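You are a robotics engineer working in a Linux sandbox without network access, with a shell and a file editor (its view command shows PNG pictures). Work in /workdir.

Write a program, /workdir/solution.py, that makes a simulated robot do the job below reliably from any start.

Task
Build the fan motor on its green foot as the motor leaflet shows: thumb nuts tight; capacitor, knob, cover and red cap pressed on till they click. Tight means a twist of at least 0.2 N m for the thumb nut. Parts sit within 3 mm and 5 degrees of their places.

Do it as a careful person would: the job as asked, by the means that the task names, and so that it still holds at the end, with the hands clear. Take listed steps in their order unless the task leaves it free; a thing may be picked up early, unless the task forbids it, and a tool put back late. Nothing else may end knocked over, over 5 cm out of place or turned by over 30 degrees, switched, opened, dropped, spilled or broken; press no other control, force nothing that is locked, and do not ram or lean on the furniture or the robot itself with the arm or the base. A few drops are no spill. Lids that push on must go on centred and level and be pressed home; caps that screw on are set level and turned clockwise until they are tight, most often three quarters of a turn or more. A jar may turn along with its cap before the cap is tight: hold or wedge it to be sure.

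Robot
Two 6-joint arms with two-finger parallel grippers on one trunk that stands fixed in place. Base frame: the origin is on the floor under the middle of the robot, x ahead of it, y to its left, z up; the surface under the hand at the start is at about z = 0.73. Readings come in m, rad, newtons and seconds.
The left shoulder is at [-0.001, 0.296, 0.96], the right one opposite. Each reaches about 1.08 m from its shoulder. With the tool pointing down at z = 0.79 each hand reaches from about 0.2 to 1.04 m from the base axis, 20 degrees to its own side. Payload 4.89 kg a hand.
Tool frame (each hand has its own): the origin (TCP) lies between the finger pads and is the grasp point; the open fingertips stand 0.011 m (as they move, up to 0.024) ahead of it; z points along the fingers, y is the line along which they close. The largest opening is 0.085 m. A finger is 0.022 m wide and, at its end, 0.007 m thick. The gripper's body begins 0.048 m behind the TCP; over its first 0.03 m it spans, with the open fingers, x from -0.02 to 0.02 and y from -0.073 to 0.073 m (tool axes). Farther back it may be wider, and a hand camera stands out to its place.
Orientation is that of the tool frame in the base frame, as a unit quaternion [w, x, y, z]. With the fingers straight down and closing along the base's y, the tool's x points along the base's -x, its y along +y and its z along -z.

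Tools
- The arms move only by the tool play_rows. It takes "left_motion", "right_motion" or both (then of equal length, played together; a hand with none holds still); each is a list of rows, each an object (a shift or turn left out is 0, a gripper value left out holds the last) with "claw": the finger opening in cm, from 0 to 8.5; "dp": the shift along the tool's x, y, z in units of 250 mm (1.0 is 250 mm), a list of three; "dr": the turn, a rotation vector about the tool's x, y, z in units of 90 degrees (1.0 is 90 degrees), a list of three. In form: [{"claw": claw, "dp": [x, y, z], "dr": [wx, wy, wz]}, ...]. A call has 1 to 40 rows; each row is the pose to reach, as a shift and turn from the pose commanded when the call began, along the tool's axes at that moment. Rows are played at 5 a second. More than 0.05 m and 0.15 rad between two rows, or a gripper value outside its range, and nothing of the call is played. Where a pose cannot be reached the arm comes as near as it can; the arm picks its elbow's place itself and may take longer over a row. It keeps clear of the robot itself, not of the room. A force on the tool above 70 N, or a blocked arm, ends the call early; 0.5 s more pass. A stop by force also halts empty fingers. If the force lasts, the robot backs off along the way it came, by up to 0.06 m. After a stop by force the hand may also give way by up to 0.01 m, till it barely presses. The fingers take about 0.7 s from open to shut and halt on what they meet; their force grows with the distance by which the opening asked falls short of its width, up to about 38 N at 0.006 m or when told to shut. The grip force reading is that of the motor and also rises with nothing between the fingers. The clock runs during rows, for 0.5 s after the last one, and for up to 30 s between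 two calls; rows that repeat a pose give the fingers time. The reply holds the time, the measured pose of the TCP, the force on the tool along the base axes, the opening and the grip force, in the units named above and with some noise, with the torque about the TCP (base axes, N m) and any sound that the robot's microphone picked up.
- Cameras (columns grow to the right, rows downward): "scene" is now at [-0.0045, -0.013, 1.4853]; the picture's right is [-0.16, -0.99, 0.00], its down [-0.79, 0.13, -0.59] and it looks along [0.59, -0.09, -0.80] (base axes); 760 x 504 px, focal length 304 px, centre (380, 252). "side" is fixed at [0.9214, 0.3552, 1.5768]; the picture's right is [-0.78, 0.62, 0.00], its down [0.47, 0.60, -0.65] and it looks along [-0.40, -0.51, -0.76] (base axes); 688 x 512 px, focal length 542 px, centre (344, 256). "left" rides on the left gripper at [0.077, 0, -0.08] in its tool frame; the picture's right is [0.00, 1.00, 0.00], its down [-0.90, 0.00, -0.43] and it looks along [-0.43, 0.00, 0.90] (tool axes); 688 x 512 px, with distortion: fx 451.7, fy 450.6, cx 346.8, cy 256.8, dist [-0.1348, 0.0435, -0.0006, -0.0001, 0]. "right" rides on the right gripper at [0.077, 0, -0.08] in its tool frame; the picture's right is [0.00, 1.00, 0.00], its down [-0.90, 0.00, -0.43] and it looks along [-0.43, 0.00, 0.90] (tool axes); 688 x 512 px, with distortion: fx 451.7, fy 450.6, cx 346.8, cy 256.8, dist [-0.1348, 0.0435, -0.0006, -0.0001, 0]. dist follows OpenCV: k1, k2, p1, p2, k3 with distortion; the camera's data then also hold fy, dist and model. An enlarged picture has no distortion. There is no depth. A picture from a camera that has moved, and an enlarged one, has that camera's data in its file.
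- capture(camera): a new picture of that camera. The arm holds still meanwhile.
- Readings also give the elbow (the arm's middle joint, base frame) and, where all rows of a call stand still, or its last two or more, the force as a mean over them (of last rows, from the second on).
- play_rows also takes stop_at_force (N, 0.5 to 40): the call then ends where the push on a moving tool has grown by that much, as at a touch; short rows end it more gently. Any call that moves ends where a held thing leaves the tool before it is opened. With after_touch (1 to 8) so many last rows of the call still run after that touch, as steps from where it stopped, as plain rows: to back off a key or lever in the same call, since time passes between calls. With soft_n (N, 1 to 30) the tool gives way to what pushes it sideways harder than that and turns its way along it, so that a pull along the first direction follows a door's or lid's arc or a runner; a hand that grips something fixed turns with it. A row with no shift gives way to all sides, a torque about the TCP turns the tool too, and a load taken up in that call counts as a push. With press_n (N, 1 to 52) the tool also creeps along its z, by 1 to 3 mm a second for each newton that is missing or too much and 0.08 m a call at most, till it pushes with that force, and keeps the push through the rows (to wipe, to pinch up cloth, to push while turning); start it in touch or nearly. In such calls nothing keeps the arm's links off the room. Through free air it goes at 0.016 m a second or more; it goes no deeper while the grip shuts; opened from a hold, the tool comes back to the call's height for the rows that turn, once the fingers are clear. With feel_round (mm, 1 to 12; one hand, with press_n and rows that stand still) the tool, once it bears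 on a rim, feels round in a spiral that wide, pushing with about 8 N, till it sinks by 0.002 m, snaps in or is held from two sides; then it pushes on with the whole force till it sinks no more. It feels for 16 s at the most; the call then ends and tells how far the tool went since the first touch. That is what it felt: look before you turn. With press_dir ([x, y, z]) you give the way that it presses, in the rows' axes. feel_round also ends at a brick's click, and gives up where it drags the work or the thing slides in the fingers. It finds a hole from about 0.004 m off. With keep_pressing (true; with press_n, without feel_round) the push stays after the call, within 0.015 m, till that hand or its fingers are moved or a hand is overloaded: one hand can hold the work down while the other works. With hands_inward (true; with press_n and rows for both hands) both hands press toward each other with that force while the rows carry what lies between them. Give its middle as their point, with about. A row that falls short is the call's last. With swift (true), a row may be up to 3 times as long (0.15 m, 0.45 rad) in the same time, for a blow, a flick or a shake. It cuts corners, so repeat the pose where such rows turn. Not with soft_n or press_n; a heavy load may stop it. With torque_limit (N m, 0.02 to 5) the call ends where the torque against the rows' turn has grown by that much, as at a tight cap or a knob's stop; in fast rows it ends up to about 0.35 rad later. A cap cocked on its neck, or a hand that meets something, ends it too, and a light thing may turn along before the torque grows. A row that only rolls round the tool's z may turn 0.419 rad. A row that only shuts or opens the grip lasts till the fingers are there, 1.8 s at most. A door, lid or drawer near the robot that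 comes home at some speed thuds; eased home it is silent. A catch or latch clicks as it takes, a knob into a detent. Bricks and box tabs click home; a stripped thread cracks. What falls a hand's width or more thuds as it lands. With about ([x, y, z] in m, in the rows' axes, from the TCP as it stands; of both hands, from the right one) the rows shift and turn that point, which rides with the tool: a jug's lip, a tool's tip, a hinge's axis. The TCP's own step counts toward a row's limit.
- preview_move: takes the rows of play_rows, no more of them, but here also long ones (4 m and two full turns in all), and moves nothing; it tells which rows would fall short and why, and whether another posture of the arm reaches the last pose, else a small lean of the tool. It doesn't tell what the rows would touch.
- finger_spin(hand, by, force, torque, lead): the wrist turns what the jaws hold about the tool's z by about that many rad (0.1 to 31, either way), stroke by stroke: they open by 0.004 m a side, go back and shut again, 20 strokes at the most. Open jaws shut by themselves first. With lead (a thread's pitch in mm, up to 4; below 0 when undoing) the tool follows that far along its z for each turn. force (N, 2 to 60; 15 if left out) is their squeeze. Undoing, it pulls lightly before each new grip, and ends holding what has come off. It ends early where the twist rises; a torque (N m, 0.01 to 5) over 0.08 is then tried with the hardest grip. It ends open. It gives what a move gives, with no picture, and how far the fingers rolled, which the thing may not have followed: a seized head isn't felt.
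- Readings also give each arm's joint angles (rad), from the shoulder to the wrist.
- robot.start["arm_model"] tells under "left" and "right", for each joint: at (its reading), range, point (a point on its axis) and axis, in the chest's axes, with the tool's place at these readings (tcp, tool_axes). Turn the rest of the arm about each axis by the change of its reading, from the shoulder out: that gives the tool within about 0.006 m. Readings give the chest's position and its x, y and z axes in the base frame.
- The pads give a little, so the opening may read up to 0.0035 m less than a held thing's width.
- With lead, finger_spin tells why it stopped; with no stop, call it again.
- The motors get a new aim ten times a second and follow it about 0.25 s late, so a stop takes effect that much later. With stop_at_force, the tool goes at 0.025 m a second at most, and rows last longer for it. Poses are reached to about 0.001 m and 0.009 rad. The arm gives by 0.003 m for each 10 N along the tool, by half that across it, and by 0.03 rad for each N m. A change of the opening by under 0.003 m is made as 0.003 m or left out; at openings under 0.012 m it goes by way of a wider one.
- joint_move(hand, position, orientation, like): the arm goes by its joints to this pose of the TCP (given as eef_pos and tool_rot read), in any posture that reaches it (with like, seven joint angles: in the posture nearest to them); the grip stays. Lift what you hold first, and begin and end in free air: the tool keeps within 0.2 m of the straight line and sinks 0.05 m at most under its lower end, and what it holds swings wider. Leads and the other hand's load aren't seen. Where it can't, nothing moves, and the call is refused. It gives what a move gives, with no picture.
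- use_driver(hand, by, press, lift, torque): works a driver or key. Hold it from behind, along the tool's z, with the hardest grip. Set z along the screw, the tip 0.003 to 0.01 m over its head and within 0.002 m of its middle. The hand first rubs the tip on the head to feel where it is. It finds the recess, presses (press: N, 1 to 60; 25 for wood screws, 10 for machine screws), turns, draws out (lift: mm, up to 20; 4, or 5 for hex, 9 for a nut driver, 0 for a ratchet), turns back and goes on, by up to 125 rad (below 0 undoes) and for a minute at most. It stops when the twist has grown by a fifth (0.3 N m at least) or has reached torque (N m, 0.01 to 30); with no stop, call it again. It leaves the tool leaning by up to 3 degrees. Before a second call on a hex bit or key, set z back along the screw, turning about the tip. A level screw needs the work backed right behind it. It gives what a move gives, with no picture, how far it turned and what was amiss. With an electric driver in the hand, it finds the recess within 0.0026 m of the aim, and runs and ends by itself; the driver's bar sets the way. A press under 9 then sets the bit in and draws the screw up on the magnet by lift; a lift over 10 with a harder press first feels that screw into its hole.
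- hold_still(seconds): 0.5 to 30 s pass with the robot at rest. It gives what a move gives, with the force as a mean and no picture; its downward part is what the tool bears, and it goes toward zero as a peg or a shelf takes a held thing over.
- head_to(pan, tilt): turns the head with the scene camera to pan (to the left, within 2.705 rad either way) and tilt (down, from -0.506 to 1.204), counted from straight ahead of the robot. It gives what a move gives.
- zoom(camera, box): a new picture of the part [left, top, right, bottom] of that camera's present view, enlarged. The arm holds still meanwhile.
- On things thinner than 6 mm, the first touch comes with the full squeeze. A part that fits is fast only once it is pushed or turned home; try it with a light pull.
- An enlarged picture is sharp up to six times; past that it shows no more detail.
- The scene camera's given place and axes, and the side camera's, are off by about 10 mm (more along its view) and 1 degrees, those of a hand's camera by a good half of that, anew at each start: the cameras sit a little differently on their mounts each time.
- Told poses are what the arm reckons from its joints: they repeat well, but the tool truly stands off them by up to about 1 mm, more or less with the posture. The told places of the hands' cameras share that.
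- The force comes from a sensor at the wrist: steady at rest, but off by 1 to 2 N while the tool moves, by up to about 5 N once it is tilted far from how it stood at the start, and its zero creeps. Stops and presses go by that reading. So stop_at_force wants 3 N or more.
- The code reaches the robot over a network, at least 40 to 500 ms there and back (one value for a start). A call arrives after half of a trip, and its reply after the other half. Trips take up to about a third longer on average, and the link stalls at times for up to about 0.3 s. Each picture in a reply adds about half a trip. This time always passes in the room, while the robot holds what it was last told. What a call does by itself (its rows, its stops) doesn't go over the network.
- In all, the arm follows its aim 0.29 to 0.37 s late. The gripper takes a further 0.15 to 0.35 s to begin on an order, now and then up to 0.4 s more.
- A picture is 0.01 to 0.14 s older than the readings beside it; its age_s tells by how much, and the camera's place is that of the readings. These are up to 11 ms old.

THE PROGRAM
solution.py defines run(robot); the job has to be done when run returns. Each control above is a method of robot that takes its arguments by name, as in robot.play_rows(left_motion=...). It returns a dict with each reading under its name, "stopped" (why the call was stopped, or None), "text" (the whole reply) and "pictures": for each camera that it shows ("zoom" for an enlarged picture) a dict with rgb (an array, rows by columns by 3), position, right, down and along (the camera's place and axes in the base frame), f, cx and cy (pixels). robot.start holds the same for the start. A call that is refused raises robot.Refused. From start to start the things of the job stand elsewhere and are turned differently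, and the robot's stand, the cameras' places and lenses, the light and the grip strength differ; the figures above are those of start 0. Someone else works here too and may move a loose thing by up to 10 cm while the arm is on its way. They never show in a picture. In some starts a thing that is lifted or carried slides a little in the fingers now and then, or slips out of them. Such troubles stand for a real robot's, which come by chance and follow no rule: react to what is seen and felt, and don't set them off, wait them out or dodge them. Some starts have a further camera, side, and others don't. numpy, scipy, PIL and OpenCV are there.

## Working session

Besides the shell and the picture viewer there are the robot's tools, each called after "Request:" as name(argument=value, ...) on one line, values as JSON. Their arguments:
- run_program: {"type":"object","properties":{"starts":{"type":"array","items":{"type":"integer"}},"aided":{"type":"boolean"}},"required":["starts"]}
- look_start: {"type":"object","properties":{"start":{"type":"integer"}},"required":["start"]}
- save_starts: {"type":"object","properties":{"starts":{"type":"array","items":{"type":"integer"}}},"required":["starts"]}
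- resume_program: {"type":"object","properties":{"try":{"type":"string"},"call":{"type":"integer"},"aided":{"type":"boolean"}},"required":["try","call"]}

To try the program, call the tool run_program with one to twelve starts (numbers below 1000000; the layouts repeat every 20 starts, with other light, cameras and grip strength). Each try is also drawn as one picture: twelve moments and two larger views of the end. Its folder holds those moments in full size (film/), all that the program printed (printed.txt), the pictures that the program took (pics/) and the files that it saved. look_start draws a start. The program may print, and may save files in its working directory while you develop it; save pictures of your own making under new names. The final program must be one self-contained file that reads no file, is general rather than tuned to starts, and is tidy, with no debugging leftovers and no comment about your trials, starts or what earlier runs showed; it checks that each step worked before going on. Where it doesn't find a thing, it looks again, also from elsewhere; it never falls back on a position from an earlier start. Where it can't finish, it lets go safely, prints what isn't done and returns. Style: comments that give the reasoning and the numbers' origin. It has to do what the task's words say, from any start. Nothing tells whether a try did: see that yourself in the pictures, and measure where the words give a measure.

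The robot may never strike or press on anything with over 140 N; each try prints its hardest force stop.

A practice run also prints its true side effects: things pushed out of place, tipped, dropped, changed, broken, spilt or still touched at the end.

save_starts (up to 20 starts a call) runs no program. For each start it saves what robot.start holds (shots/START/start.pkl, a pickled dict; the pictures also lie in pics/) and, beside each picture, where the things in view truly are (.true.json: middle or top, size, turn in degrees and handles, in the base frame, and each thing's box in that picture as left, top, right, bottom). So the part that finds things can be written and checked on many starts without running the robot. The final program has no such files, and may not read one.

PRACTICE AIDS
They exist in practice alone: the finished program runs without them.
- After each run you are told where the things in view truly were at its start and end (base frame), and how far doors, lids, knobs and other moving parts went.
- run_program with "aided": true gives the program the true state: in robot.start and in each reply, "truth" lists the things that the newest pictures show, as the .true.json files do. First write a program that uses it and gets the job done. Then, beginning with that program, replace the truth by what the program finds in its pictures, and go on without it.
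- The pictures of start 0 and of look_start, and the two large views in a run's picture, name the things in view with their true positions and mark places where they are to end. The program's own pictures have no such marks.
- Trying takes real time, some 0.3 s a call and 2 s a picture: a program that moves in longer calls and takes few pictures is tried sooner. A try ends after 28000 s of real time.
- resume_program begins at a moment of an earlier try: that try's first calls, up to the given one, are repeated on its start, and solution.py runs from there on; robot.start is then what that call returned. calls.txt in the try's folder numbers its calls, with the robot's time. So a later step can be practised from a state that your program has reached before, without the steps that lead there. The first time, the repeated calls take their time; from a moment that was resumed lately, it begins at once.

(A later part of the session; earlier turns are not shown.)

```bash
cd /workdir && LG=1 W=200 dev/lg 23.31 "PLAN stage rotor" 40; cat dev/t29.py; cat src/50_arm.py
```

```text
PLAN stage rotor left lean 90 width 11.8 cost 0.86 tip 60.5 crowd 0.90 0.00 doubt 0.0
    take [772.4   58.55 768.78] lean [-28.46  -9.49] yaw 18.4 
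    put [695.04 -61.3  768.78] lean [-22.45  19.9 ] yaw -41.6
#168 [668s +7.0] play_rows {} L n=26 claw=1.88 t=267.6 p=[762.3  88.2 837. ] f=[-1.7, 0.0, 0.2] tq=[0.01, -0.19, 0.1] w=18.5 g=0.1
#169 [670s +1.9] play_rows {'stop_at_force': 6.0} L n=2 claw=-1.00 t=269.2 p=[763.2  87.1 819.8] f=[-1.8, 0.1, 0.4] tq=[0.02, -0.23, 0.12] w=18.5 g=0.3
#170 [671s +1.1] zoom left
hover: merit 0.73 colour 1.00 flip [87] moved [0.59 0.19 0.04] [718.71  30.26 751.77] lean [-28.38  85.42] yaw -161.6
#171 [672s +1.2] play_rows {} L n=2 claw=-1.00 t=270.6 p=[766.3  79.4 805.3] f=[-1.6, -0.1, 0.2] tq=[0.03, -0.2, 0.1] w=18.5 g=0.0
#172 [675s +2.8] play_rows {'stop_at_force': 6.0} L n=2 claw=-1.00 t=273.2 p=[772.8  58.6 768.5] f=[-1.7, 0.0, 0.1] tq=[0.0, -0.21, 0.11] w=18.5 g=0.0
at grasp: err [-0.33 -0.22  0.38]
#173 [677s +2.2] play_rows {} L n=2 claw=0.00 t=274.7 p=[772.9  58.6 768.8] f=[-1.1, -0.5, 0.9] tq=[0.0, -0.2, 0.12] w=16.8 g=27.1
SETBACK the rotor is not in the fingers
#174 [680s +2.7] play_rows {} L n=2 claw=1.88 t=276.5 p=[772.8  58.7 768.1] f=[-1.5, -0.2, 0.4] tq=[0.07, -0.18, 0.1] w=19.3 g=0.1
#175 [682s +1.8] play_rows {} L n=4 claw=-1.00 t=278.0 p=[772.5  58.7 808.4] f=[-1.3, 0.2, -0.4] tq=[-0.05, -0.19, 0.07] w=19.3 g=0.0
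AIM off left [ 1.47 -2.54  1.71] [-7.27 -2.12 -2.01]
#178 [686s +4.4] play_rows {} L n=17 claw=8.50 t=282.4 p=[784.1 -28.3 995.9] f=[-0.2, -0.1, -0.3] tq=[0.01, -0.02, -0.01] w=85.1 g=0.0
#179 [688s +1.1] zoom left
#182 [691s +3.3] play_rows {} L n=14 claw=8.50 t=286.3 p=[761.1  48.  869.7] f=[-0.2, -0.3, -0.6] tq=[0.03, -0.03, 0.0] w=85.1 g=0.0
#183 [692s +1.1] zoom left
#186 [697s +3.7] play_rows {} L n=12 claw=8.50 t=289.7 p=[770.8  64.7 868.9] f=[-0.2, 0.0, -0.3] tq=[-0.01, -0.04, 0.01] w=85.1 g=0.0
#187 [698s +1.6] zoom left
#190 [702s +3.6] play_rows {} L n=14 claw=8.50 t=293.6 p=[828.3 109.9 995.1] f=[-0.2, 0.0, -0.9] tq=[-0.02, -0.04, -0.01] w=85.1 g=0.1
#191 [703s +1.1] zoom left
dump 3 round
examine rotor 4 [778.14  49.6  751.72] [(223, 0.71, '[777.72  48.71 751.82]', 91), (223, 0.71, '[777.72  48.71 751.82]', 91), (-11, 0.43, '[778.95  52.32 758.45]', 78)]
#193 [723s +0.3] preview_move {}
       left hand would fall short: row 11, 12 (row 11: joint 3 at its end (1 is at the shoulder); short by 0.002 m and 0.07 rad; another posture of the arm reaches the last pose)
#194 [724s +0.3] preview_move {}
       left hand would fall short: row 17, 18 (row 17: joint 3 at its end (1 is at the shoulder); short by 0.007 m and 0.017 rad; another posture of the arm reaches the last pose)
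PLAN stage rotor left lean 90 width 11.8 cost 1.66 tip 60.5 crowd 0.34 0.00 doubt 0.0
    take [772.76  58.84 770.95] lean [-28.85  -8.22] yaw -164.1 
    put [683.71 -79.36 770.95] lean [ 21.54 -20.88] yaw -44.1
#204 [757s +3.7] play_rows {} L n=12 claw=1.88 t=323.0 p=[765.4  85.4 839. ] f=[-1.6, 0.0, 0.2] tq=[0.01, -0.19, 0.1] w=19.3 g=0.0
#205 [760s +2.3] play_rows {'stop_at_force': 6.0} L n=2 claw=-1.00 t=324.7 p=[765.4  86.5 818.6] f=[-1.3, -0.1, 0.4] tq=[0.05, -0.17, 0.09] w=19.3 g=0.1
#206 [761s +1.1] zoom left
hover: merit 0.96 colour 1.00 flip [135] moved [-0.14  1.02 -0.02] [717.47  32.61 751.71] lean [-25.19  86.35] yaw -163.7
#207 [762s +1.5] play_rows {} L n=2 claw=-1.00 t=326.0 p=[767.2  77.9 806.7] f=[-1.6, 0.2, 0.3] tq=[-0.01, -0.2, 0.1] w=19.3 g=0.0
#208 [765s +2.8] play_rows {'stop_at_force': 6.0} L n=2 claw=-1.00 t=328.5 p=[772.2  60.5 770.6] f=[-1.5, -0.8, 1.7] tq=[0.02, -0.19, 0.12] w=19.3 g=0.7
at grasp: err [-0.34  0.16  0.31]
#209 [767s +2.4] play_rows {} L n=2 claw=0.00 t=330.0 p=[772.2  60.3 771.6] f=[-0.9, -1.5, 3.3] tq=[-0.04, -0.16, 0.12] w=16.5 g=26.8
# whole-job planning on state_0 of runs:  t29.py RUN.START ...
import sys;sys.path.insert(0,'dev')
from t21 import *
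for a in sys.argv[1:]:
    r,s=a.split('.');b=bench_of(G,'runs/%03d_start%s/state_0.pkl'%(int(r),s));job=job_of(b);print(a);T=time.time()
    for st in STEPS:
        loose=sorted(b.loose(st.kind),key=lambda t:norm(t.middle-b.foot.p))
        if not loose: continue
        th=loose[0];t=time.time();p,once=job.plan_next(th,st)
        if not once or p.take.crowding>.9 or p.put.crowding>1 or time.time()-t>6: show('build' if once else 'stage',th,p,time.time()-t)
        th.pose=b.foot@st.seat;th.built=True
    print('   total %.0f s'%(time.time()-T),flush=True)
# ---------------------------------------------------------------------------------------------
# The hands and arms
# ---------------------------------------------------------------------------------------------

DOWN = np.diag([-1., 1, -1])
CAMERA = Pose((77, 0, -80), np.column_stack([Y, vec(-.9026, 0, -.4305), vec(-.4305, 0, .9026)]))


def fingertip(opening):
    """How far the tips are ahead of the TCP: the fingers swing on links of 57.15 mm."""
    return math.sqrt(57.15 ** 2 - (opening / 2 - 5.4) ** 2) - 32.45


@functools.lru_cache(None)
def hand_shape(opening, body=True):
    """The fingers in the tool's frame at an opening in whole mm; with body, also palm, camera and wrist."""
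    shape, tip, pad = Shape(), fingertip(opening), opening / 2
    for side in (-1, 1):
        shape.solid(Pose((0, side * (pad + 3.4), tip - 19)), (11, 3.4, 19))
        shape.solid(Pose((0, side * (pad + 10), tip - 24)), (11, 3.4, 18.6))
        # The joints of the linkage: two on the finger, the knuckle, and one on the body.
        inner, outer = vec(0, pad + 7.8, tip - 44.7), vec(0, pad + 25.7, tip - 51.2)
        knuckle = vec(0, 62 - .1 * (85 - opening) * (1 - opening / 42), -92 + .3 * (85 - opening))
        for a, b, wide in ((inner, outer, 14), (outer, knuckle, 14), (inner, vec(0, 12.7, -76.6), 19.5)):
            a, b = a * [1, side, 1], b * [1, side, 1]
            shape.solid(Pose((a + b) / 2, rot(shortest_turn(Z, unit(a - b)))), (wide, 6, norm(a - b) / 2 + 4))
    if not body:
        return shape
    shape.solid(Pose((0, 0, -55)), (20, 22, 7)).solid(Pose((0, 0, -77)), (20, 50, 15))
    shape.solid(Pose((-45, 0, -100)), (12, 18, 20)).solid(Pose((62, 0, -106)), (25, 10, 12))
    shape.solid(CAMERA @ Pose((0, 0, -17)), (22, 17, 16))
    return shape.tube(39, -190, -84, top=None, bottom=None).tube(55, -320, -190, top=None, bottom=None)


@functools.lru_cache(None)
def hand_skin(opening):
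    return hand_shape(opening).skin(20)


def pad_faces():
    """The grey sides of the wide open pads, which the hand's camera always has in view."""
    shape = Shape(1.)
    for side in (-1, 1):
        corners = vec((10.8, 44.2, 7.3), (10.8, 49.3, 7.3), (10.8, 49.3, -26.9), (10.8, 44.2, -26.9)) * [1, side, 1]
        for a, b in zip(corners, np.roll(corners, 1, 0)):
            shape.line(a, b, X, X)
    return shape


PADS = pad_faces()


def in_sight(point, tool):
    """The robot's stand reaches out to x = 163 at z = 800, and hides the table's edge from a camera over it."""
    eye = tool(CAMERA.p)
    return np.interp(800, (point[2], max(eye[2], point[2] + 1)), (point[0], eye[0])) > 180


def told_camera(shot):
    u, _, vt = np.linalg.svd(np.column_stack([shot['right'], shot['down'], shot['along']]))
    return Pose(1000 * np.asarray(shot['position']), u @ vt)


def lean_and_yaw(R):
    """Splits a tool's orientation into a lean from straight down and a turn about the vertical."""
    lean = shortest_turn(Z, -R[:, 2])
    return lean, Pose(R=R @ DOWN).yaw


class Arm:
    """One arm with its gripper and camera.

    aim is the commanded pose and pose the measured one. Both are shifted by bias, which makes
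    the two arms agree on where the foot is. mount is the error of the camera's told place.
    load is the part in the fingers, hold the way it was taken, and held its pose in the tool's frame.
    """

    def __init__(self, robot, side):
        self.robot, self.side, self.sign = robot, side, 1 if side == 'left' else -1
        self.base, self.rest = vec(60, 420 * self.sign, 960), Pose((420, 520 * self.sign, 1150), DOWN)
        self.bias, self.mount, self.wood = np.zeros(3), Pose(), None
        self.load, self.hold, self.held, self.clicks = None, None, None, 0
        self.read(robot.start)
        self.aim = self.pose
        shot = robot.start['pictures'][side]
        self.lens, self.focal = self.pose.inv() @ told_camera(shot), shot['f']

    def read(self, reply):
        w, x, y, z = reply[self.side + '_tool_rot']
        self.pose = Pose(1000 * vec(*reply[self.side + '_eef_pos']) + self.bias,
                         Rotation.from_quat([x, y, z, w]).as_matrix())
        self.force = vec(*reply[self.side + '_wrist_force'])
        self.torque = vec(*reply[self.side + '_torque'])
        self.opening = min(1000 * reply[self.side + '_grip_width'], 85)
        self.stopped, self.text = reply.get('stopped'), reply.get('text', '')
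        self.clicks += any(line.startswith('heard') and ('snap' in line or 'click' in line)
                           for line in self.text.splitlines())

    def has_load(self):
        """The pads give by up to 3.5 mm; fingers that stand narrower or wider have lost their hold."""
        return max(self.hold.width - 6, 1) < self.opening < self.hold.width + 3

    def finger_ends(self):
        y, z = self.opening / 2 + 3.5, fingertip(self.opening)
        return self.pose(vec(*((x, side * y, z) for x in (-9, 0, 9) for side in (-1, 1))))

    def wrist(self, tool):
        """The middles of the wrist's two joints and the forearm's end, with sizes from the arm's model."""
        last = tool.p - 242 * tool.axis
        out = (last - self.base) * [1, 1, 0]
        # The wrist stands 134 mm beside the upright plane in which the arm bends.
        side = heading(math.atan2(out[1], out[0]) + self.sign * math.asin(134 / max(norm(out), 134)) + PI / 2)
        middle = last - 100 * unit(np.cross(tool.axis, side))
        return np.array([last, middle, middle + 127 * self.sign * side])

    def twist(self, tool):
        """The last joint's angle, which can't pass 3.05 rad either way."""
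        last, middle, _ = self.wrist(tool)
        x, y, _ = (last - middle) @ tool.R
        return math.atan2(-y, -x)

    def strain(self, tool):
        """How awkward a pose is for the arm; infinite where it is too far, too near or too twisted."""
        last, _, end = self.wrist(tool)
        stretch, twist = norm(end - self.base), self.twist(tool)
        # Upper arm and forearm are 817 mm together; within 275 mm the hand meets the shoulder.
        if stretch > 808 or norm((last - self.base)[:2]) < 275 or abs(twist) > 2.85:
            return math.inf
        return .05 * twist ** 2 + (max(abs(stretch - 520) - 130, 0) / 200) ** 2

    def path(self, start, goal, stride=45., swing=.13):
        """Poses along a straight line, turning the way that keeps the last joint in its range."""
        (lean0, yaw0), (lean1, yaw1) = lean_and_yaw(start.R), lean_and_yaw(goal.R)
        turn = self.twist(goal) - self.twist(start)
        turn += wrap(yaw1 - yaw0 - turn)
        n = math.ceil(max(norm(goal.p - start.p) / stride, math.hypot(norm(lean1 - lean0), turn) / swing, 1))
        return [Pose(start.p + t * (goal.p - start.p),
                     rot(lean0 + t * (lean1 - lean0)) @ rot(Z * (yaw0 + t * turn)) @ DOWN)
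                for t in np.arange(1, n + 1) / n]

    def route(self, goals, **pace):
        return [pose for a, b in zip([self.aim, *goals], goals) for pose in self.path(a, b, **pace)]

    def rows(self, poses):
        rows, last = [], vec(0, 0, 0)
        for step in (self.aim.inv() @ pose for pose in poses):
            # Past half a turn, a turn goes on the way that it was going.
            turn = rotvec(step.R)
            last = min((turn, turn - 2 * PI * unit(turn)), key=lambda either: norm(either - last))
            rows.append({'dp': (step.p / 250).tolist(), 'dr': (last / (PI / 2)).tolist()})
        return rows

    def reaches(self, goals):
        rows = self.rows(self.route(goals[:-2:1 + len(goals) // 20] + goals[-2:], stride=400., swing=1.))
        return 'fall short' not in self.robot.preview_move(**{self.side + '_motion': rows})['text']

    def play(self, poses, opening=None, **options):
        """Plays the poses, in as many calls as they need; False if it was stopped or fell short."""
        while poses:
            # A row's turn counts from the call's start, so a call stays under half a turn.
            part = list(itertools.takewhile(lambda pose: norm(rotvec(self.aim.R.T @ pose.R)) < 2.9, poses[:40]))
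            poses, rows = poses[len(part):], self.rows(part)
            if opening is not None:
                rows = [{**row, 'claw': float(np.clip(opening, 0, 85)) / 10} for row in rows]
            self.read(self.robot.play_rows(**{self.side + '_motion': rows}, **options))
            if 'out of reach' in self.text or 'now the measured' in self.text:
                self.aim = self.pose
                return False
            if self.stopped:
                # The commanded pose stays on the rows' line, as far along as the tool got.
                way = [self.aim, *(pose for a, b in zip([self.aim, *part], part) for pose in self.path(a, b, .2, .003))]
                self.aim = min(way, key=lambda pose: norm(pose.p - self.pose.p) + 30 * norm(pose.R - self.pose.R))
                return False
            self.aim = part[-1]
        return True

    def move(self, *goals, opening=None, rest=1, stride=45., swing=.13, **options):
        poses = self.route(goals, stride=stride, swing=swing)
        return self.play(poses + poses[-1:] * rest, opening, **options)

    def recheck_aim(self):
        """A stop leaves some doubt about the commanded pose; in free air it is nearly the measured one."""
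        if norm(self.aim.p - self.pose.p) > 3 or norm(rotvec(self.aim.R.T @ self.pose.R)) > .015:
            log('AIM off', self.side, self.aim.p - self.pose.p, rotvec(self.aim.R @ self.pose.R.T) * 1000)  # DEV
            self.aim = self.pose

    def toward(self, goal):
        """The aim that makes the measured pose come to goal, if its error stays as it is."""
        return Pose(self.aim.p + goal.p - self.pose.p, goal.R @ self.pose.R.T @ self.aim.R)

    def feel(self, goal, force=6.):
        """Moves slowly to a pose; False if the hand met something on the way."""
        return self.move(self.toward(goal), stop_at_force=force)

    def roll(self, angle, sink=0., rest=0, **options):
        """Turns the hand clockwise, seen from behind, while it sinks along its fingers."""
        n = math.ceil(abs(angle) / .4 + 1e-6)
        poses = [self.aim.spun(t * angle).backed(-t * sink) for t in np.arange(1, n + 1) / n]
        return self.play(poses + poses[-1:] * rest, **options)

    def grip(self, opening):
        self.play([self.aim] * 2, opening)

    def look(self, at=None, radius=None):
        """A picture; enlarged to a ball about a point, if one is given."""
        size = vec(688, 512)
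        low, high = 0 * size, size
        if at is not None:
            local = (self.pose @ self.lens @ self.mount).inv()(at)
            depth = max(local[2], 30)
            slope = local[:2] / depth
            half = np.clip(self.focal * radius / depth / size[1], 1 / 12, .5) * size
            # The box is given in the raw picture, which has barrel distortion.
            middle = np.clip(size / 2 + self.focal * slope * (1 - .12 * min(slope @ slope, 1)), half, size - half)
            low, high = middle - half, middle + half
        shot = self.robot.zoom(camera=self.side, box=[int(v) for v in (*low, *high)])['pictures']['zoom']
        view = View(shot['rgb'], None, shot['f'], (shot['cx'] - .5, shot['cy'] - .5), arm=self)
        view.told, view.opening = told_camera(shot), self.opening
        self.place(view)
        self.pose = view.tool
        return view

    def place(self, view):
        """Sets a view's camera and the fingers in it, by what is now known of the arm's errors."""
        told = view.told.shifted(self.bias)
        view.camera, view.tool = told @ self.mount, told @ self.lens.inv()
        view.blockers = [(hand_shape(round(view.opening), False), view.tool)]
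```

```bash
cd /workdir && cat dev/t21.py; cat src/60_bench.py; cat src/70_hands.py
```

```text
# planner on saved states: t21.py RUN.START[:state]
import sys;sys.path.insert(0,'dev')
from vtools import *
G=load_src();globals().update(G)
np.set_printoptions(precision=1,suppress=True,linewidth=200)
class Fake:
    start=pickle.load(open('shots/0/start.pkl','rb'))
    def preview_move(s,**k):
        assert all(len(v)<=40 for v in k.values()); return {'text':'ok'}
def show(w,th,p,d):
    if not p: print('  ',w,'NO PLAN',th.kind.name,th.middle,round(math.degrees(th.pose.tilt)),f'{d:.1f}s');return
    h=p.take.hold;lean=math.degrees(math.atan2(-h.pose.axis[0],-h.pose.axis[2]))
    print('  ',w,th.kind.name,th.middle,round(math.degrees(th.pose.tilt)),p.arm.side,f'lean {lean:.0f} w {h.width:.0f} cost {h.cost:.1f} low {lowest(p.take.tool,h.width)-730:.1f} tilts {math.degrees(p.take.tilt):.0f} {math.degrees(p.put.tilt):.0f} crowd {p.take.crowding:.2f} {p.put.crowding:.2f} {d:.1f}s',flush=True)
def job_of(b):
    job=Job(Fake());job.bench=b
    for a in job.arms: a.aim=a.pose=a.rest
    return job
def trial(job,th,st,always=False):
    t=time.time();p=job.plan_building(th,st)
    if p and (always or p.take.crowding>1 or time.time()-t>4): show('build',th,p,time.time()-t)
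    if not p:
        t=time.time();p=job.plan_staging(th,st);show('stage',th,p,time.time()-t)
        t=time.time();p=job.plan_freeing(th);show('free',th,p,time.time()-t)
if __name__=='__main__':
  for s in sys.argv[1:]:
    print(s);fp,fR,th,rel=pickle.load(open(f'dev/scene{s}.pkl','rb'))
    b=Bench();job=job_of(b);b.foot=Pose(fp,fR);b.clutter=spread_evenly(rel[rel[:,2]>735],2.5);b.forget(b.foot(FOOT_SKIN));b.drop_specks()
    for n,p,R in th:
        P=Pose(p,R);k=kind_named(G,n)
        if P.tilt<.25 and n!='cover': P=P.turned(shortest_turn(P.axis,Z),P(k.middle))
        b.add(k,at_rest(k,P))
    b.drop_specks()
    for st in STEPS:
        loose=b.loose(st.kind)
        if not loose: continue
        th=loose[0];trial(job,th,st);th.pose=b.foot@st.seat;th.built=True
# ---------------------------------------------------------------------------------------------
# What is where on the bench
# ---------------------------------------------------------------------------------------------

def spread_evenly(points, spacing):
    """One point of each cube of that size."""
    return points[np.unique(np.floor(points / spacing).astype(int) @ [1, 10 ** 4, 10 ** 8], return_index=True)[1]]


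def at_rest(kind, pose):
    """A measured pose, made exactly level, flat or on the table where it is so within its error."""
    if kind.plain and pose.axis[2] < 0:
        pose = pose @ kind.flip
    for axis, error in ((Z, .05), (-Z, .05), (unit(pose.axis * [1, 1, 0] + 1e-9), .15)):
        if angle_between(pose.axis, axis) < error:
            pose = pose.turned(shortest_turn(pose.axis, axis), pose(kind.middle))
    if not kind.period and abs(pose.axis[2]) < .999:
        # A round part that leans is given a level y, along which the fingers can shut.
        pose = pose.spun(math.atan2(pose.R[2, 1], pose.R[2, 0]))
    height = kind.bottom(pose) - TABLE
    return pose.shifted(-Z * height * (height < 2.5))


class Thing:
    def __init__(self, kind, pose):
        self.kind, self.pose, self.built = kind, pose, False
        # Whether close pictures have shown how it lies, the tool's orientations that have failed on it,
        # and where the fingers' ends were when something was in their way.
        self.examined, self.failures, self.snags = False, [], []

    @property
    def middle(self):
        return self.pose(self.kind.middle)


class Bench:
    """The foot, the parts, and points on whatever else stands on the table."""

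    def __init__(self):
        self.foot, self.things, self.clutter = None, [], np.zeros((0, 3))
        # Where parts have been seen, and where parts have been set down.
        self.sites, self.used = [], []

    def blockers(self, near, without=None, reach=110.):
        """The shapes that may hide something at a point."""
        return [(FOOT, self.foot)] * (without is not FOOT and norm(self.foot.p - near) < 160 + reach) + [
            (thing.kind.shape, thing.pose) for thing in self.things
            if thing is not without and norm(thing.middle - near) < thing.kind.radius + reach]

    def taken(self, kind, pose, share=.15):
        """Whether more than that share of a part there would be inside the foot or another part."""
        core, inside = pose(kind.core), False
        for shape, where in self.blockers(pose(kind.middle), reach=kind.radius):
            inside = inside | (shape.distances(where.inv()(core)) < 0)
        return np.mean(inside) > share

    def loose(self, kind):
        return [thing for thing in self.things if thing.kind is kind and not thing.built]

    def add(self, kind, pose):
        """Enters a part, and takes the points that it accounts for out of the clutter."""
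        thing = Thing(kind, pose)
        self.things.append(thing)
        self.sites.append(thing.middle)
        self.forget(pose(kind.skin))
        return thing

    def forget(self, skin):
        """Takes the clutter away from over and round a thing: its edges lend their height to the table beside it."""
        middle = skin.mean(0)
        footprint = np.vstack([middle + (skin - middle) * share for share in (1, .6, .25)])
        near = cKDTree(footprint[:, :2]).query(self.clutter[:, :2], distance_upper_bound=9.)[0] < 9
        self.clutter = self.clutter[~near | (self.clutter[:, 2] > skin[:, 2].max() + 30)]

    def map_clutter(self, survey):
        """Replaces the clutter within a survey by what it shows there besides the known things."""
        low, high = survey.grid.low + 10, survey.grid.low + survey.step * vec(*survey.grid.size) - 10
        outside = np.any((self.clutter[:, :2] < low) | (self.clutter[:, :2] > high), 1)
        self.clutter = spread_evenly(np.vstack([self.clutter[outside], survey.relief()]), 2.5)
        for skin in self.skins():
            self.forget(skin)
        self.drop_specks()

    def drop_specks(self):
        """Patches of under 30 points are chance matches; the smallest part gives more."""
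        pairs = cKDTree(self.clutter).query_pairs(5., output_type='ndarray')
        links = coo_matrix((np.ones(len(pairs)), pairs.T), (len(self.clutter),) * 2)
        patch = connected_components(links, directed=False)[1]
        self.clutter = self.clutter[np.bincount(patch)[patch] >= 30]

    def identify(self, survey, wanted):
        """Enters those of the wanted parts that a survey shows beyond doubt, and gives the others."""
        wanted = list(wanted)
        # A small part's outline can be found within a large part, so the large ones come first.
        for large in (True, False):
            kinds = [kind for kind in dict.fromkeys(wanted) if (kind.radius > 35) == large]
            found = [(merit, kind, pose) for kind in kinds for merit, pose in survey.candidates(kind, False, self, 12)]
            for merit, kind, pose in sorted(found, key=first, reverse=True):
                if kind in wanted and merit > .75 and not self.taken(kind, pose):
                    self.add(kind, at_rest(kind, pose))
                    self.things[-1].merit = merit  # DEV
                    wanted.remove(kind)
        self.drop_specks()
        return wanted

    def skins(self, without=None):
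        foot = [self.foot(FOOT_SKIN)] if self.foot else []
        return foot + [thing.pose(thing.kind.skin) for thing in self.things if thing is not without]

    def cloud(self, without=None):
        return np.vstack([self.clutter, *self.skins(without)])

    def surroundings(self, near, floor, without):
        """Points that a hand at a point could touch: on known things, nearest first; on clutter above a floor;
        and under the clutter's edges, where there mostly are walls."""
        cloud, clutter = np.vstack(self.skins(without)), self.clutter[self.clutter[:, 2] > floor]
        close = np.linalg.norm(cloud - near, axis=1) < 70
        known = np.vstack([spread_evenly(cloud[close], 2.), spread_evenly(cloud[~close], 6.)])
        edges = spread_evenly(clutter[np.linalg.norm((clutter - near)[:, :2], axis=1) < 150], 5.)
        walls = np.vstack([edges - Z * depth for depth in range(10, 150, 5)])
        walls = spread_evenly(walls[walls[:, 2] > floor + 5], 5.)
        return known[np.argsort(np.linalg.norm(known - near, axis=1))], clutter, walls

    def fall(self, skin):
        """How far a thing can fall before it meets something, by the points of its skin."""
        cloud = self.cloud()
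        gap = cKDTree(skin[:, :2]).query(cloud[:, :2], distance_upper_bound=6.)[0]
        return skin[:, 2].min() - cloud[(gap < 6) & (cloud[:, 2] < skin[:, 2].min() + 3), 2].max(initial=TABLE)

    def skyline(self):
        """A function that tells how far points must be raised to pass over all that is within 20 mm of them."""
        def cells(points):
            return tuple(np.clip((points[:, :2] + [500, 1000]) / 5, 0, 399).astype(int).T)

        cloud, heights = self.cloud(), np.full((400, 400), TABLE, np.float32)
        np.maximum.at(heights, cells(cloud), cloud[:, 2])
        heights = cv2.dilate(heights, cv2.getStructuringElement(cv2.MORPH_ELLIPSE, (9, 9)))
        return lambda points: float(np.max(heights[cells(points)] - points[:, 2]))

    def free_spots(self, kind, without, count=5):
        """Empty places near the foot, among those where parts have stood: the table is known to be there."""
        spots = np.mgrid[300:850:10., -600:450:10.].reshape(2, -1).T
        spots = spots[Delaunay(np.array(self.sites)[:, :2]).find_simplex(spots) >= 0]
        taken = np.vstack([self.cloud(without), *self.used])
        gap = cKDTree(spread_evenly(taken * [1, 1, 0], 4.)[:, :2]).query(spots)[0]
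        score = np.minimum(gap, kind.radius + 50) - .08 * np.linalg.norm(spots - self.foot.p[:2], axis=1)
        found = []
        for _ in range(count):
            found.append(vec(*spots[score.argmax()], TABLE))
            score[np.linalg.norm(spots - found[-1][:2], axis=1) < 70] = -np.inf
        return found

    def assembly(self):
        back = self.foot.inv()
        return Assembly([(FOOT, Pose())] + [(thing.kind.shape, back @ thing.pose) for thing in self.things if thing.built])

    def move_foot(self, foot):
        for thing in self.things:
            if thing.built:
                thing.pose = foot @ self.foot.inv() @ thing.pose
        self.foot = foot


def calibrate(views, foot, mount, reaches):
    """Fits the foot's place and the error of a hand camera's mount to views from several sides.

    Each view may also shift a little by itself, as the arm stands off its told pose. The pads
    don't share in that, so they tie the camera to the real fingers.
    """
    start, shifts = foot, np.zeros((len(views), 3))
    # The foot stands level on the table; a mount is off by about 6 mm and 0.6 degrees.
    prior = np.diag(1 / np.square([30, 30, .5, 1e-4, 1e-4, .3] + [6] * 3 + [.012] * 3 + [.4] * shifts.size))
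    for reach in reaches:
        rows, misses, weights = [], [], []
        for i, view in enumerate(views):
            targets = [(FOOT, foot, shifts[i])] + [(PADS, view.tool, 0)] * (reach <= 2 and view.opening > 84)
            for shape, pose, shift in targets[::-1]:
                camera = view.camera = (view.told @ mount).shifted(shift)
                found = view.match(shape, pose, reach, every=1 + (reach > 2))
                if found:
                    points, directions, miss, weight, quality = found
                    J = np.zeros((len(points), len(prior)))
                    J[:, 6:12] = np.hstack([-directions @ camera.R, np.cross(camera.p - points, directions) @ camera.R])
                    if shape is FOOT:
                        J[:, :6] = np.hstack([directions, np.cross(points - foot.p, directions)])
                        J[:, 12 + 3 * i:15 + 3 * i] = -directions
                    rows.append(J)
                    misses.append(miss)
                    weights.append(weight * quality)
        pull = np.concatenate([vec(*start.p[:2], TABLE) - foot.p, rotvec(start.R @ foot.R.T),
                               -mount.p, -rotvec(mount.R), -shifts.ravel()])
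        step = robust_solve(np.vstack(rows), np.concatenate(misses), np.concatenate(weights), reach, prior, pull)
        foot = foot.turned(step[3:6], foot.p).shifted(step[:3])
        mount = mount @ Pose(step[6:9], rot(step[9:12]))
        shifts += step[12:].reshape(-1, 3)
    return foot, mount
# ---------------------------------------------------------------------------------------------
# Moving about over the bench
# ---------------------------------------------------------------------------------------------

class Stop(Exception):
    """The job can't be finished."""


class Setback(Stop):
    """An attempt went wrong in a way that another attempt may mend."""


class Hands:
    """Both arms. One works while the other rests high up at its side."""

    WRIST = 60 * vec((0, 0, -1), (.8, 0, -.6), (-.8, 0, -.6), (0, .8, -.6), (0, -.8, -.6))

    def __init__(self, robot):
        self.robot, self.bench = robot, Bench()
        self.arms = [Arm(robot, 'left'), Arm(robot, 'right')]

    def use(self, arm):
        for other in self.arms:
            if other is not arm:
                self.park(other)

    def park(self, arm):
        if norm(arm.aim.p - arm.rest.p) > 30:
            self.travel(arm, arm.rest)

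    def body(self, arm, tool, opening):
        """Points on the hand, its load and the underside of the wrist."""
        points = [tool(hand_skin(round(opening))), (arm.wrist(tool)[:, None] + self.WRIST).reshape(-1, 3)]
        return np.vstack(points + ([(tool @ arm.held)(arm.load.kind.skin[::5])] if arm.load else []))

    def way(self, arm, goal, opening):
        """Poses that lead through free air to the goal or to above it; None if the arm can't go there."""
        rise = self.bench.skyline()
        # Where the straight way passes too near the shoulder, the way leads by the arm's own side of the table.
        for goals in ([goal], [Pose((520, 200 * arm.sign, 1020), DOWN), goal]):
            line = [arm.aim, *arm.route(goals, stride=32.)]
            own = vec(*(tool.p[2] for tool in line))
            safe = own + 15 + [max(rise(self.body(arm, tool, width)) for width in {opening, arm.opening})
                               for tool in line]
            if np.any(safe > own + 1):
                # The hand climbs and sinks at about 45 degrees, and doesn't dip between two obstacles.
                index = np.arange(len(line))
                heights = np.max(safe - 30 * abs(index[:, None] - index), 1)
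                heights = np.minimum(np.maximum.accumulate(heights), np.maximum.accumulate(heights[::-1])[::-1])
                goals = [tool.shifted(Z * max(lift, 0)) for tool, lift in zip(line, heights - own)]
                # The repeated pose keeps the lagging arm from cutting the first corner.
                goals = [goals[0], *goals, goal.shifted(Z * max(safe[-1] - own[-1], 0))]
            if arm.reaches([*goals, goal]):
                return goals
        return None

    def travel(self, arm, goal, opening=None, snags=None):
        """Takes the hand to a pose: fast where it is clear of everything, and the rest by feel."""
        arm.recheck_aim()
        goals = self.way(arm, goal, arm.opening if opening is None else opening)
        if not goals:
            raise Setback(f'the {arm.side} arm has no way to where it is needed')
        arrived = arm.move(*goals, opening=opening, rest=2)
        self.check_load(arm)
        if arrived and goals[-1].p[2] > goal.p[2] + 1:
            arrived = arm.feel(goal)
            self.check_load(arm)
        if not arrived and norm(arm.pose.p - goal.p) > 4:
            if snags is not None:
                snags.append(arm.finger_ends())
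            arm.move(arm.aim.shifted(Z * 20), stride=10.)
            raise Setback(f'the {arm.side} arm was stopped on its way')

    def check_load(self, arm):
        if arm.load and not arm.has_load():
            raise Setback(f'the {arm.load.kind.name} is not in the fingers')

    def views_round(self, at, radius):
        """Pictures of a ball from up to four sides, from as near as the surroundings allow."""
        views, rise = [], self.bench.skyline()
        for arm in sorted(self.arms, key=lambda arm: norm(arm.base - at) + 120 * (arm.aim.p[2] > 1100)):
            self.use(arm)
            ahead = arm.twist(Pose(at, DOWN))
            for twist in np.sign(arm.twist(arm.aim) + 1e-6) * vec(2.35, .8, -.8, -2.35):
                turned = [rot(Z * (twist - ahead + by)) @ DOWN for by in (0, -.4, .4)]
                tools = [Pose(at - R @ CAMERA(Z * (max(220, 2 * radius) + extra)), R)
                         for extra in (0, 70, 140, 220) for R in turned]
                for tool in tools:
                    if (arm.strain(tool) < math.inf and in_sight(at, tool) and rise(self.body(arm, tool, 85)) < -15
                            and self.way(arm, tool, 85)):
                        self.travel(arm, tool, 85)
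                        views.append(arm.look(at, radius))
                        break
            if len(views) >= 3:
                break
        dump_views(views, 'round')  # DEV
        return views
```

```bash
cd /workdir && cat src/74_finder.py; LG=1 W=220 dev/lg 23.32 "PLAN build rotor" 30
```

```text
# ---------------------------------------------------------------------------------------------
# Finding the foot and the parts
# ---------------------------------------------------------------------------------------------

class Finder(Hands):
    def shoot(self, arm, eye, at):
        """A picture from high above all things; if the arm falls short, it shows nearly as much."""
        R = DOWN @ rot(Y * (.445 - math.atan2(at[0] - eye[0], eye[2] - at[2])))
        arm.move(Pose(eye - R @ CAMERA.p, R), rest=2, opening=85)
        return arm.look()

    def rise(self, arm):
        """Brings an arm up to the height of the overviews, with the other one out of its way."""
        self.use(arm)
        if arm.aim.p[2] < 1050:
            self.park(arm)

    def overviews(self, arm, forward=0.):
        self.rise(arm)
        return [self.shoot(arm, vec(x + forward, y * arm.sign - 80, 1330), vec(x + 330, y * arm.sign - 80, TABLE))
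                for x, y in ((400, 410), (470, 245), (410, 85))]

    def close_views(self, arm, plate):
        """The foot with the hand turned four ways, which tells the camera's error from the foot's place."""
        views, at = [], plate.p + Z * 45
        for yaw in (-2.2, -1., 1., 2.2):
            R = rot(Z * yaw) @ DOWN
            arm.move(Pose(at - R @ CAMERA(Z * 390), R), rest=2)
            views.append(arm.look(at, 115))
        return views

    def sweep(self, arm, plate):
        """Pictures of this arm's side of the table, staggered so that edges of all directions shift between them."""
        self.rise(arm)
        views = []
        for i, y in enumerate((90, 240) if arm.sign > 0 else (-70, -220, -370)):
            for j in (0, 1, 2)[::(-1) ** i]:
                at = plate.p + (160 * j - 110 + 35 * (-1) ** i * arm.sign, y + 25 * (-1) ** j, 0)
                eye = vec(np.clip(at[0] - 40, 290 + 35 * (i % 2), 720 - 35 * (i % 2)), at[1], 1150)
                views.append(self.shoot(arm, eye, at))
        return views

    def adjust(self, arm, views, plate):
        """Sets the camera's mount from views of the foot; gives the foot's pose, or None if they don't agree."""
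        views = [view for view in views if view.inside(view.project(plate.p)[0], 60)]
        best = 0., None, None
        guesses = [vec(0, 0, 0), *(9 * sign * axis for axis in (Z, X, Y) for sign in (1, -1))]
        for guess, yaw in itertools.product(guesses, (0, PI)):
            foot, mount = calibrate(views, plate.spun(yaw) @ PLATE_MIDDLE.inv(), Pose(guess),
                                    (18, 14, 12, 10, 8, 6, 5, 4, 3, 3, 2, 2, 1.5, 1, .7, .5, .5))
            quality = support(FOOT, foot, views)
            views[-1].camera = views[-1].told @ mount
            pads = support(PADS, views[-1].tool, views[-1:], reach=.3)
            log(f'adjust {arm.side} {len(views)} {guess} {yaw:.1f} foot {quality:.2f} pads {pads:.2f}', pz(foot), mount.p, np.degrees(rotvec(mount.R)))  # DEV
            best = max(best, (quality + .2 * pads, foot, mount), key=first)
            if quality > .48 and pads > .7:
                break
        for view in views:
            view.shed()
        if best[0] < .45:
            return None
        arm.mount = best[2]
        return best[1]

    def get_bearings(self):
        """Finds the foot, and by it the errors of both hand cameras; gives the pictures of the table."""
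        for arm in self.arms:
            arm.move(Pose((*arm.aim.p[:2], 1100), DOWN), arm.rest, opening=85)
        for forward in (0, 120, -80):
            views = [view for arm in self.arms[::-1] for view in self.overviews(arm, forward)]
            plate, feet = find_foot(views), []
            for arm in self.arms if plate else []:
                self.rise(arm)
                close = self.close_views(arm, plate)
                views += self.sweep(arm, plate)
                feet.append(self.adjust(arm, close + [view for view in views if view.arm is arm], plate))
            if feet and all(feet):
                break
        else:
            raise Setback('the green foot was not found')
        self.bench.foot = upright((*(feet[0].p + feet[1].p)[:2] / 2, TABLE), feet[0].yaw)
        table = self.bench.foot(np.mgrid[-200:200:5., -450:250:5., 0:1].reshape(3, -1).T)
        for arm, foot in zip(self.arms, feet):
            arm.bias = self.bench.foot.p - foot.p
            arm.aim, arm.pose = arm.aim.shifted(arm.bias), arm.pose.shifted(arm.bias)
            own = [view for view in views if view.arm is arm]
            for view in own:
                arm.place(view)
            arm.wood = np.median(np.vstack([colours_at(view, table) for view in own]), 0)
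        return views

    def find_foot_again(self):
        """Finds the foot afresh, with what is built on it."""
        bench, assembly = self.bench, self.bench.assembly()
        views = self.views_round(bench.foot.p + Z * 40, 220)
        plate = find_foot(views) if views else None
        starts = [bench.foot] + [plate.spun(yaw) @ PLATE_MIDDLE.inv() for yaw in (0, PI) if plate]
        prior = stiffness((30, 30, .5), (1e-4, 1e-4, .3))
        fits = [fit(assembly, start, views, prior, (12, 8, 6, 4, 3, 2, 1.5, 1, .7), every=2) for start in starts]
        bench.move_foot(max([bench.foot, *fits], key=lambda foot: support(assembly, foot, views)))

    def take_stock(self, wanted, views=None):
        """Maps the whole table afresh and enters all the wanted parts that it can find."""
        bench = self.bench
        plate = bench.foot @ PLATE_MIDDLE
        views = views or [view for arm in self.arms for view in self.overviews(arm) + self.sweep(arm, plate)]
        dump_views(views, 'survey')  # DEV
        survey = Survey(views, bench.foot.p + (-300, -630, 0), bench.foot.p + (450, 400, 70), TABLE + 300)
        bench.things = [thing for thing in bench.things if thing.built]
        bench.map_clutter(survey)
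        missing = bench.identify(survey, wanted)
        log('stock: missing', [k.name for k in missing], *(f'\n    {t.kind.name} {t.merit:.2f} {pz(t.pose)}' for t in bench.things if not t.built))  # DEV
        for kind in missing:
            self.pick_out(kind, survey, 7)

    def pick_out(self, kind, survey, visits):
        """Goes to the places where a survey hints at a part, and enters it if close pictures show it."""
        return next(filter(None, (self.examine(kind, at) for at in survey.suspects(kind, self.bench)[:visits])), None)

    def examine(self, kind, at):
        """Looks from all sides for a part near a point, in any attitude; enters and gives it, or None."""
        bench, reach = self.bench, 1.5 * kind.radius + 9
        views = self.views_round(at, reach)
        if len(views) < 2:
            return None
        survey = Survey(views, at - reach, at + reach, step=float(np.clip(kind.radius / 15, 1, 2)))
        merit, pose = survey.best_fit(kind, bench)
        log('examine', kind.name, len(views), at, [(round(float(max(e, -99))), round(float(m), 2), str(P(kind.middle)), round(math.degrees(P.tilt))) for e, m, P in sorted(survey.found, key=first, reverse=True)[:3]])  # DEV
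        if pose: [dbg(f'examine {kind.name} {merit:.2f}', view, [(kind.shape, pose)], bench.blockers(at)) for view in views]  # DEV
        if merit < .65:
            return None
        thing = bench.add(kind, at_rest(kind, pose))
        thing.examined = True
        return thing

    def search(self, kind, near):
        """Looks for a part that isn't where it was: it may have rolled, or been moved by up to 100 mm."""
        bench = self.bench
        thing = self.examine(kind, near)
        if not thing:
            at, reach = vec(*near[:2], TABLE + 10), 125 + kind.radius
            views = self.views_round(at, reach)
            if len(views) > 2:
                survey = Survey(views, at - reach, at + reach)
                bench.map_clutter(survey)
                thing = self.pick_out(kind, survey, 4)
        return thing
PLAN build rotor right lean 46 width 11.8 cost 0.80 tip 75.7 crowd 0.09 0.00 doubt 0.0
    take [372.64  85.42 764.09] lean [ -1.63 -44.13] yaw -2.1 
    put [516.98 -66.47 844.72] lean [32.33 32.49] yaw -44.9
#447 [1334s +4.5] play_rows {} R n=18 claw=2.58 t=787.6 p=[319.8  87.  818.9] f=[0.8, -0.7, 0.8] tq=[0.13, 0.11, 0.02] w=25.5 g=0.1
#448 [1335s +1.2] zoom right
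hover: merit 0.63 colour 1.00 flip [90] moved [-3.28  0.85 -0.55] [462.18  82.84 753.7 ] lean [ -3.21 -89.77] yaw -2.0
#449 [1337s +1.7] play_rows {} R n=2 claw=-1.00 t=789.4 p=[327.5  88.2 808.6] f=[-0.1, -0.1, 0.6] tq=[0.06, -0.01, -0.03] w=25.5 g=0.1
#450 [1341s +3.5] play_rows {'stop_at_force': 6.0} R n=3 claw=-1.00 t=792.9 p=[369.8  86.5 763.4] f=[0.1, 0.0, 0.6] tq=[0.05, 0.02, -0.04] w=25.5 g=0.0
at grasp: err [-0.04  0.19 -1.03]
#451 [1343s +2.7] play_rows {} R n=2 claw=0.00 t=794.9 p=[369.8  86.4 763.4] f=[0.2, -0.1, 0.6] tq=[0.04, 0.05, -0.06] w=11.6 g=28.8
#452 [1346s +2.2] play_rows {'stop_at_force': 12.0} R n=1 claw=-1.00 t=796.1 p=[369.8  86.5 770.8] f=[0.7, -0.5, -2.2] tq=[0.11, 0.13, 0.01] w=11.6 g=28.6
#453 [1348s +2.4] play_rows {} R n=3 claw=-1.00 t=797.6 p=[369.5  86.5 788.3] f=[0.6, -0.1, -2.1] tq=[0.06, 0.12, -0.04] w=11.6 g=28.3
#455 [1358s +9.4] play_rows {} R n=18 claw=-1.00 t=802.4 p=[518.6 -63.1 923.8] f=[4.7, 10.1, -1.4] tq=[0.29, -0.32, -0.28] w=11.9 g=29.1
#456 [1362s +4.4] play_rows {'stop_at_force': 6.0} R n=2 claw=-1.00 t=803.9 p=[520.1 -63.6 921.4] f=[1.2, 1.3, -1.4] tq=[-0.37, -0.06, 0.15] w=11.6 g=28.8
       stopped in row 1 (right hand): the force on the tool changed by as much as was asked; the commanded pose now lies on the row's line, as far along as the tool got
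#457 [1366s +3.7] play_rows {} R n=3 claw=-1.00 t=805.4 p=[519.4 -64.2 941.4] f=[1.8, 0.5, -1.7] tq=[-0.32, 0.05, 0.2] w=11.6 g=29.4
SETBACK the right arm was stopped on its way
AIM off right [-2.73 -1.44  0.38] [-19.97  17.94  19.43]
#459 [1374s +7.6] play_rows {} R n=18 claw=-1.00 t=810.2 p=[369.2  86.2 808. ] f=[0.5, -0.4, -1.0] tq=[0.08, 0.02, -0.01] w=11.6 g=28.3
#460 [1376s +2.1] play_rows {'stop_at_force': 6.0} R n=2 claw=-1.00 t=811.5 p=[368.9  86.3 806.8] f=[0.7, -0.5, -2.6] tq=[0.11, 0.1, 0.01] w=11.6 g=28.6
       stopped in row 1 (right hand): the force on the tool changed by as much as was asked; the commanded pose now lies on the row's line, as far along as the tool got
#461 [1378s +1.8] play_rows {} R n=3 claw=-1.00 t=813.1 p=[369.4  86.1 827.1] f=[0.2, -0.1, -2.6] tq=[0.06, 0.12, -0.05] w=11.6 g=29.3
#462 [1381s +2.6] play_rows {'stop_at_force': 4.0} R n=3 claw=-1.00 t=814.6 p=[370.   86.3 822. ] f=[1.1, 0.2, -1.5] tq=[0.06, 0.07, -0.04] w=11.6 g=28.2
       stopped in row 1 (right hand): the force on the tool changed by as much as was asked; the commanded pose now lies on the row's line, as far along as the tool got
#463 [1383s +2.3] play_rows {} R n=2 claw=1.78 t=816.1 p=[369.8  86.4 822. ] f=[0.5, 0.2, 0.9] tq=[0.04, 0.09, -0.06] w=18.0 g=0.1
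#464 [1386s +2.9] play_rows {} R n=6 claw=-1.00 t=818.3 p=[369.4  86.3 880.6] f=[0.5, -0.3, 0.3] tq=[0.08, 0.04, -0.02] w=18.0 g=0.1
#466 [1391s +5.1] play_rows {} R n=17 claw=-1.00 t=822.9 p=[ 420.9 -520.5 1148.4] f=[0.0, 0.6, -0.3] tq=[-0.12, 0.01, -0.01] w=18.0 g=0.0
```

```bash
cd /workdir && for s in 34 22 30; do echo == $s; LG=1 W=190 dev/lg 23.$s "PLAN build capac" 60 | awk '/^down/{s=1} s' | head -24; done
```

```text
== 34
down [0. 0.]: height 6.14 off [0.54 0.18] force [ 2.8  0.6 -3.4]
#737 [2573s +6.5] play_rows {'stop_at_force': 12} L n=2 claw=-1.00 t=1098.8 p=[524.8  57.2 795. ] f=[3.1, 0.2, -9.7] tq=[-0.24, 0.35, 0.19] w=24.4 g=42.0
       heard: snap | stopped in row 2 (left hand): the force on the tool changed by as much as was asked; the commanded pose now lies on the row's line, as far along as the tool got
pressed 12: height 0.91 clicks 1 [ 3.1  0.2 -9.7]
#738 [2578s +5.4] play_rows {'stop_at_force': 40.0} L n=2 claw=-1.00 t=1100.0 p=[524.4  57.  795.5] f=[1.3, 2.1, 4.6] tq=[-0.14, 0.31, 0.21] w=24.4 g=41.6
home: height 1.52 [1.3 2.1 4.6]
#739 [2585s +6.7] play_rows {} L n=2 claw=3.11 t=1101.9 p=[524.4  57.  795.5] f=[3.6, 0.9, 0.1] tq=[-0.16, 0.24, 0.2] w=31.2 g=0.1
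#740 [2588s +3.6] play_rows {} L n=10 claw=-1.00 t=1104.7 p=[524.4  57.4 904.7] f=[3.4, 0.7, -0.4] tq=[-0.1, 0.16, 0.19] w=31.2 g=0.0
#741 [2590s +1.1] zoom left
after: merit 1.05 rel. seat [-0.15  0.18  0.92] tilt 1.5
== state 13 after call 741 t=1104.7 real 2590 cpu 106 236 182
AIM off left [-0.68  1.5  -3.09] [ 1.15 10.99 -6.37]
#743 [2594s +3.7] play_rows {} L n=14 claw=-1.00 t=1108.6 p=[ 420.5  519.4 1151.4] f=[0.5, 0.5, -0.3] tq=[-0.08, 0.01, 0.02] w=31.2 g=0.0
PLAN build terminal block right lean -0 width 18.1 cost 0.00 tip 8.0 crowd 0.28 0.61 doubt 0.0
    take [ 592.45 -268.29  762.4 ] lean [-0.  0.] yaw -7.6 
    put [483.91  41.48 779.39] lean [-0. -0.] yaw 89.7
#749 [2600s +4.6] play_rows {} R n=20 claw=2.81 t=1114.7 p=[ 592.8 -268.4  830.6] f=[-0.2, -0.9, -0.1] tq=[0.13, -0.06, 0.03] w=28.4 g=0.1
#750 [2602s +2.5] play_rows {'stop_at_force': 6.0} R n=2 claw=-1.00 t=1117.2 p=[ 593.3 -268.5  793.4] f=[-0.7, 0.4, 1.1] tq=[-0.07, -0.12, 0.01] w=28.4 g=0.0
#751 [2603s +1.3] zoom right
hover: merit 1.18 colour 1.00 flip [131, 81] moved [0.11 0.4  0.11] [ 592.56 -267.89  729.93] lean [-0.01 -0.03] yaw -7.4
#752 [2604s +1.0] play_rows {} R n=2 claw=-1.00 t=1118.6 p=[ 593.3 -267.4  779.4] f=[-0.8, 0.5, 0.3] tq=[-0.08, -0.14, 0.02] w=28.4 g=0.0
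#753 [2607s +2.2] play_rows {'stop_at_force': 6.0} R n=2 claw=-1.00 t=1120.3 p=[ 593.5 -267.9  763.6] f=[-0.6, -0.8, 1.6] tq=[0.09, -0.1, 0.04] w=28.4 g=0.1
       stopped in row 2 (right hand): the force on the tool changed by as much as was asked; the commanded pose now lies on the row's line, as far along as the tool got
at grasp: err [ 0.41 -0.41  1.35]
== 22
== 30
down [0. 0.]: height 6.99 off [-0.4  0.6] force [-0.9  0.5 -4.2]
#696 [2606s +7.3] play_rows {'stop_at_force': 12} R n=2 claw=-1.00 t=1054.3 p=[629.4   7.  798.2] f=[-1.5, -0.1, -3.0] tq=[0.11, -0.1, -0.02] w=24.7 g=26.7
       stopped in row 2 (right hand): the force on the tool changed by as much as was asked; the commanded pose now lies on the row's line, as far along as the tool got
pressed 12: height 4.08 clicks 1 [-1.5 -0.1 -3. ]
#697 [2613s +7.2] play_rows {'stop_at_force': 20} R n=2 claw=-1.00 t=1055.9 p=[629.2   6.9 794.3] f=[-1.6, 0.6, -0.8] tq=[0.12, -0.21, -0.07] w=24.7 g=26.8
       heard: snap | stopped in row 2 (right hand): the force on the tool changed by as much as was asked; the commanded pose now lies on the row's line, as far along as the tool got
pressed 20: height 0.34 clicks 2 [-1.6  0.6 -0.8]
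#698 [2619s +5.8] play_rows {'stop_at_force': 40.0} R n=2 claw=-1.00 t=1057.1 p=[629.    6.8 794.2] f=[-4.0, -0.9, 9.0] tq=[0.12, -0.17, -0.11] w=24.7 g=25.8
home: height 0.28 [-4.  -0.9  9. ]
#699 [2626s +6.4] play_rows {} R n=2 claw=3.11 t=1059.6 p=[629.    6.7 794.3] f=[-1.8, -0.1, -0.9] tq=[0.09, -0.21, -0.1] w=31.7 g=0.2
#700 [2629s +3.7] play_rows {} R n=9 claw=-1.00 t=1062.2 p=[629.    5.7 889.7] f=[-0.8, -0.2, -1.4] tq=[0.13, -0.12, -0.03] w=31.7 g=0.2
#701 [2630s +1.2] zoom right
after: merit 1.14 rel. seat [-0.07 -0.35 -0.04] tilt 0.5
== state 13 after call 701 t=1062.2 real 2631 cpu 94 238 186
PLAN stage terminal block right lean 0 width 35.8 cost 0.80 tip 2.7 crowd 0.06 0.00 doubt 0.0
    take [ 589.79 -391.17  755.79] lean [-0.  0.] yaw -35.9 
    put [530.   210.   755.79] lean [-0.  0.] yaw 30.0
AIM off right [-0.03  0.89  0.57] [-10.69   9.52 -10.01]
#715 [2643s +5.6] play_rows {} R n=18 claw=4.28 t=1070.7 p=[ 588.7 -390.4  847.1] f=[0.0, 1.4, 0.0] tq=[-0.18, 0.03, 0.02] w=42.9 g=0.1
#716 [2646s +3.5] play_rows {'stop_at_force': 6.0} R n=3 claw=-1.00 t=1073.9 p=[ 589.3 -390.6  793. ] f=[0.4, 0.5, 0.1] tq=[-0.06, 0.09, 0.02] w=42.9 g=0.0
#717 [2647s +1.1] zoom right
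hover: merit 1.18 colour 0.97 flip [146, 90] moved [-0.66 -0.39  0.04] [ 589.12 -391.56  729.86] lean [-0.  0.] yaw 54.0
#718 [2649s +1.4] play_rows {} R n=2 claw=-1.00 t=1075.4 p=[ 588.7 -391.5  778.2] f=[0.2, 1.2, -0.4] tq=[-0.16, 0.05, 0.03] w=42.9 g=0.0
#719 [2651s +2.4] play_rows {'stop_at_force': 6.0} R n=2 claw=-1.00 t=1077.3 p=[ 589.  -391.7  756.2] f=[0.6, 1.2, -0.3] tq=[-0.15, 0.11, 0.03] w=42.9 g=0.0
```

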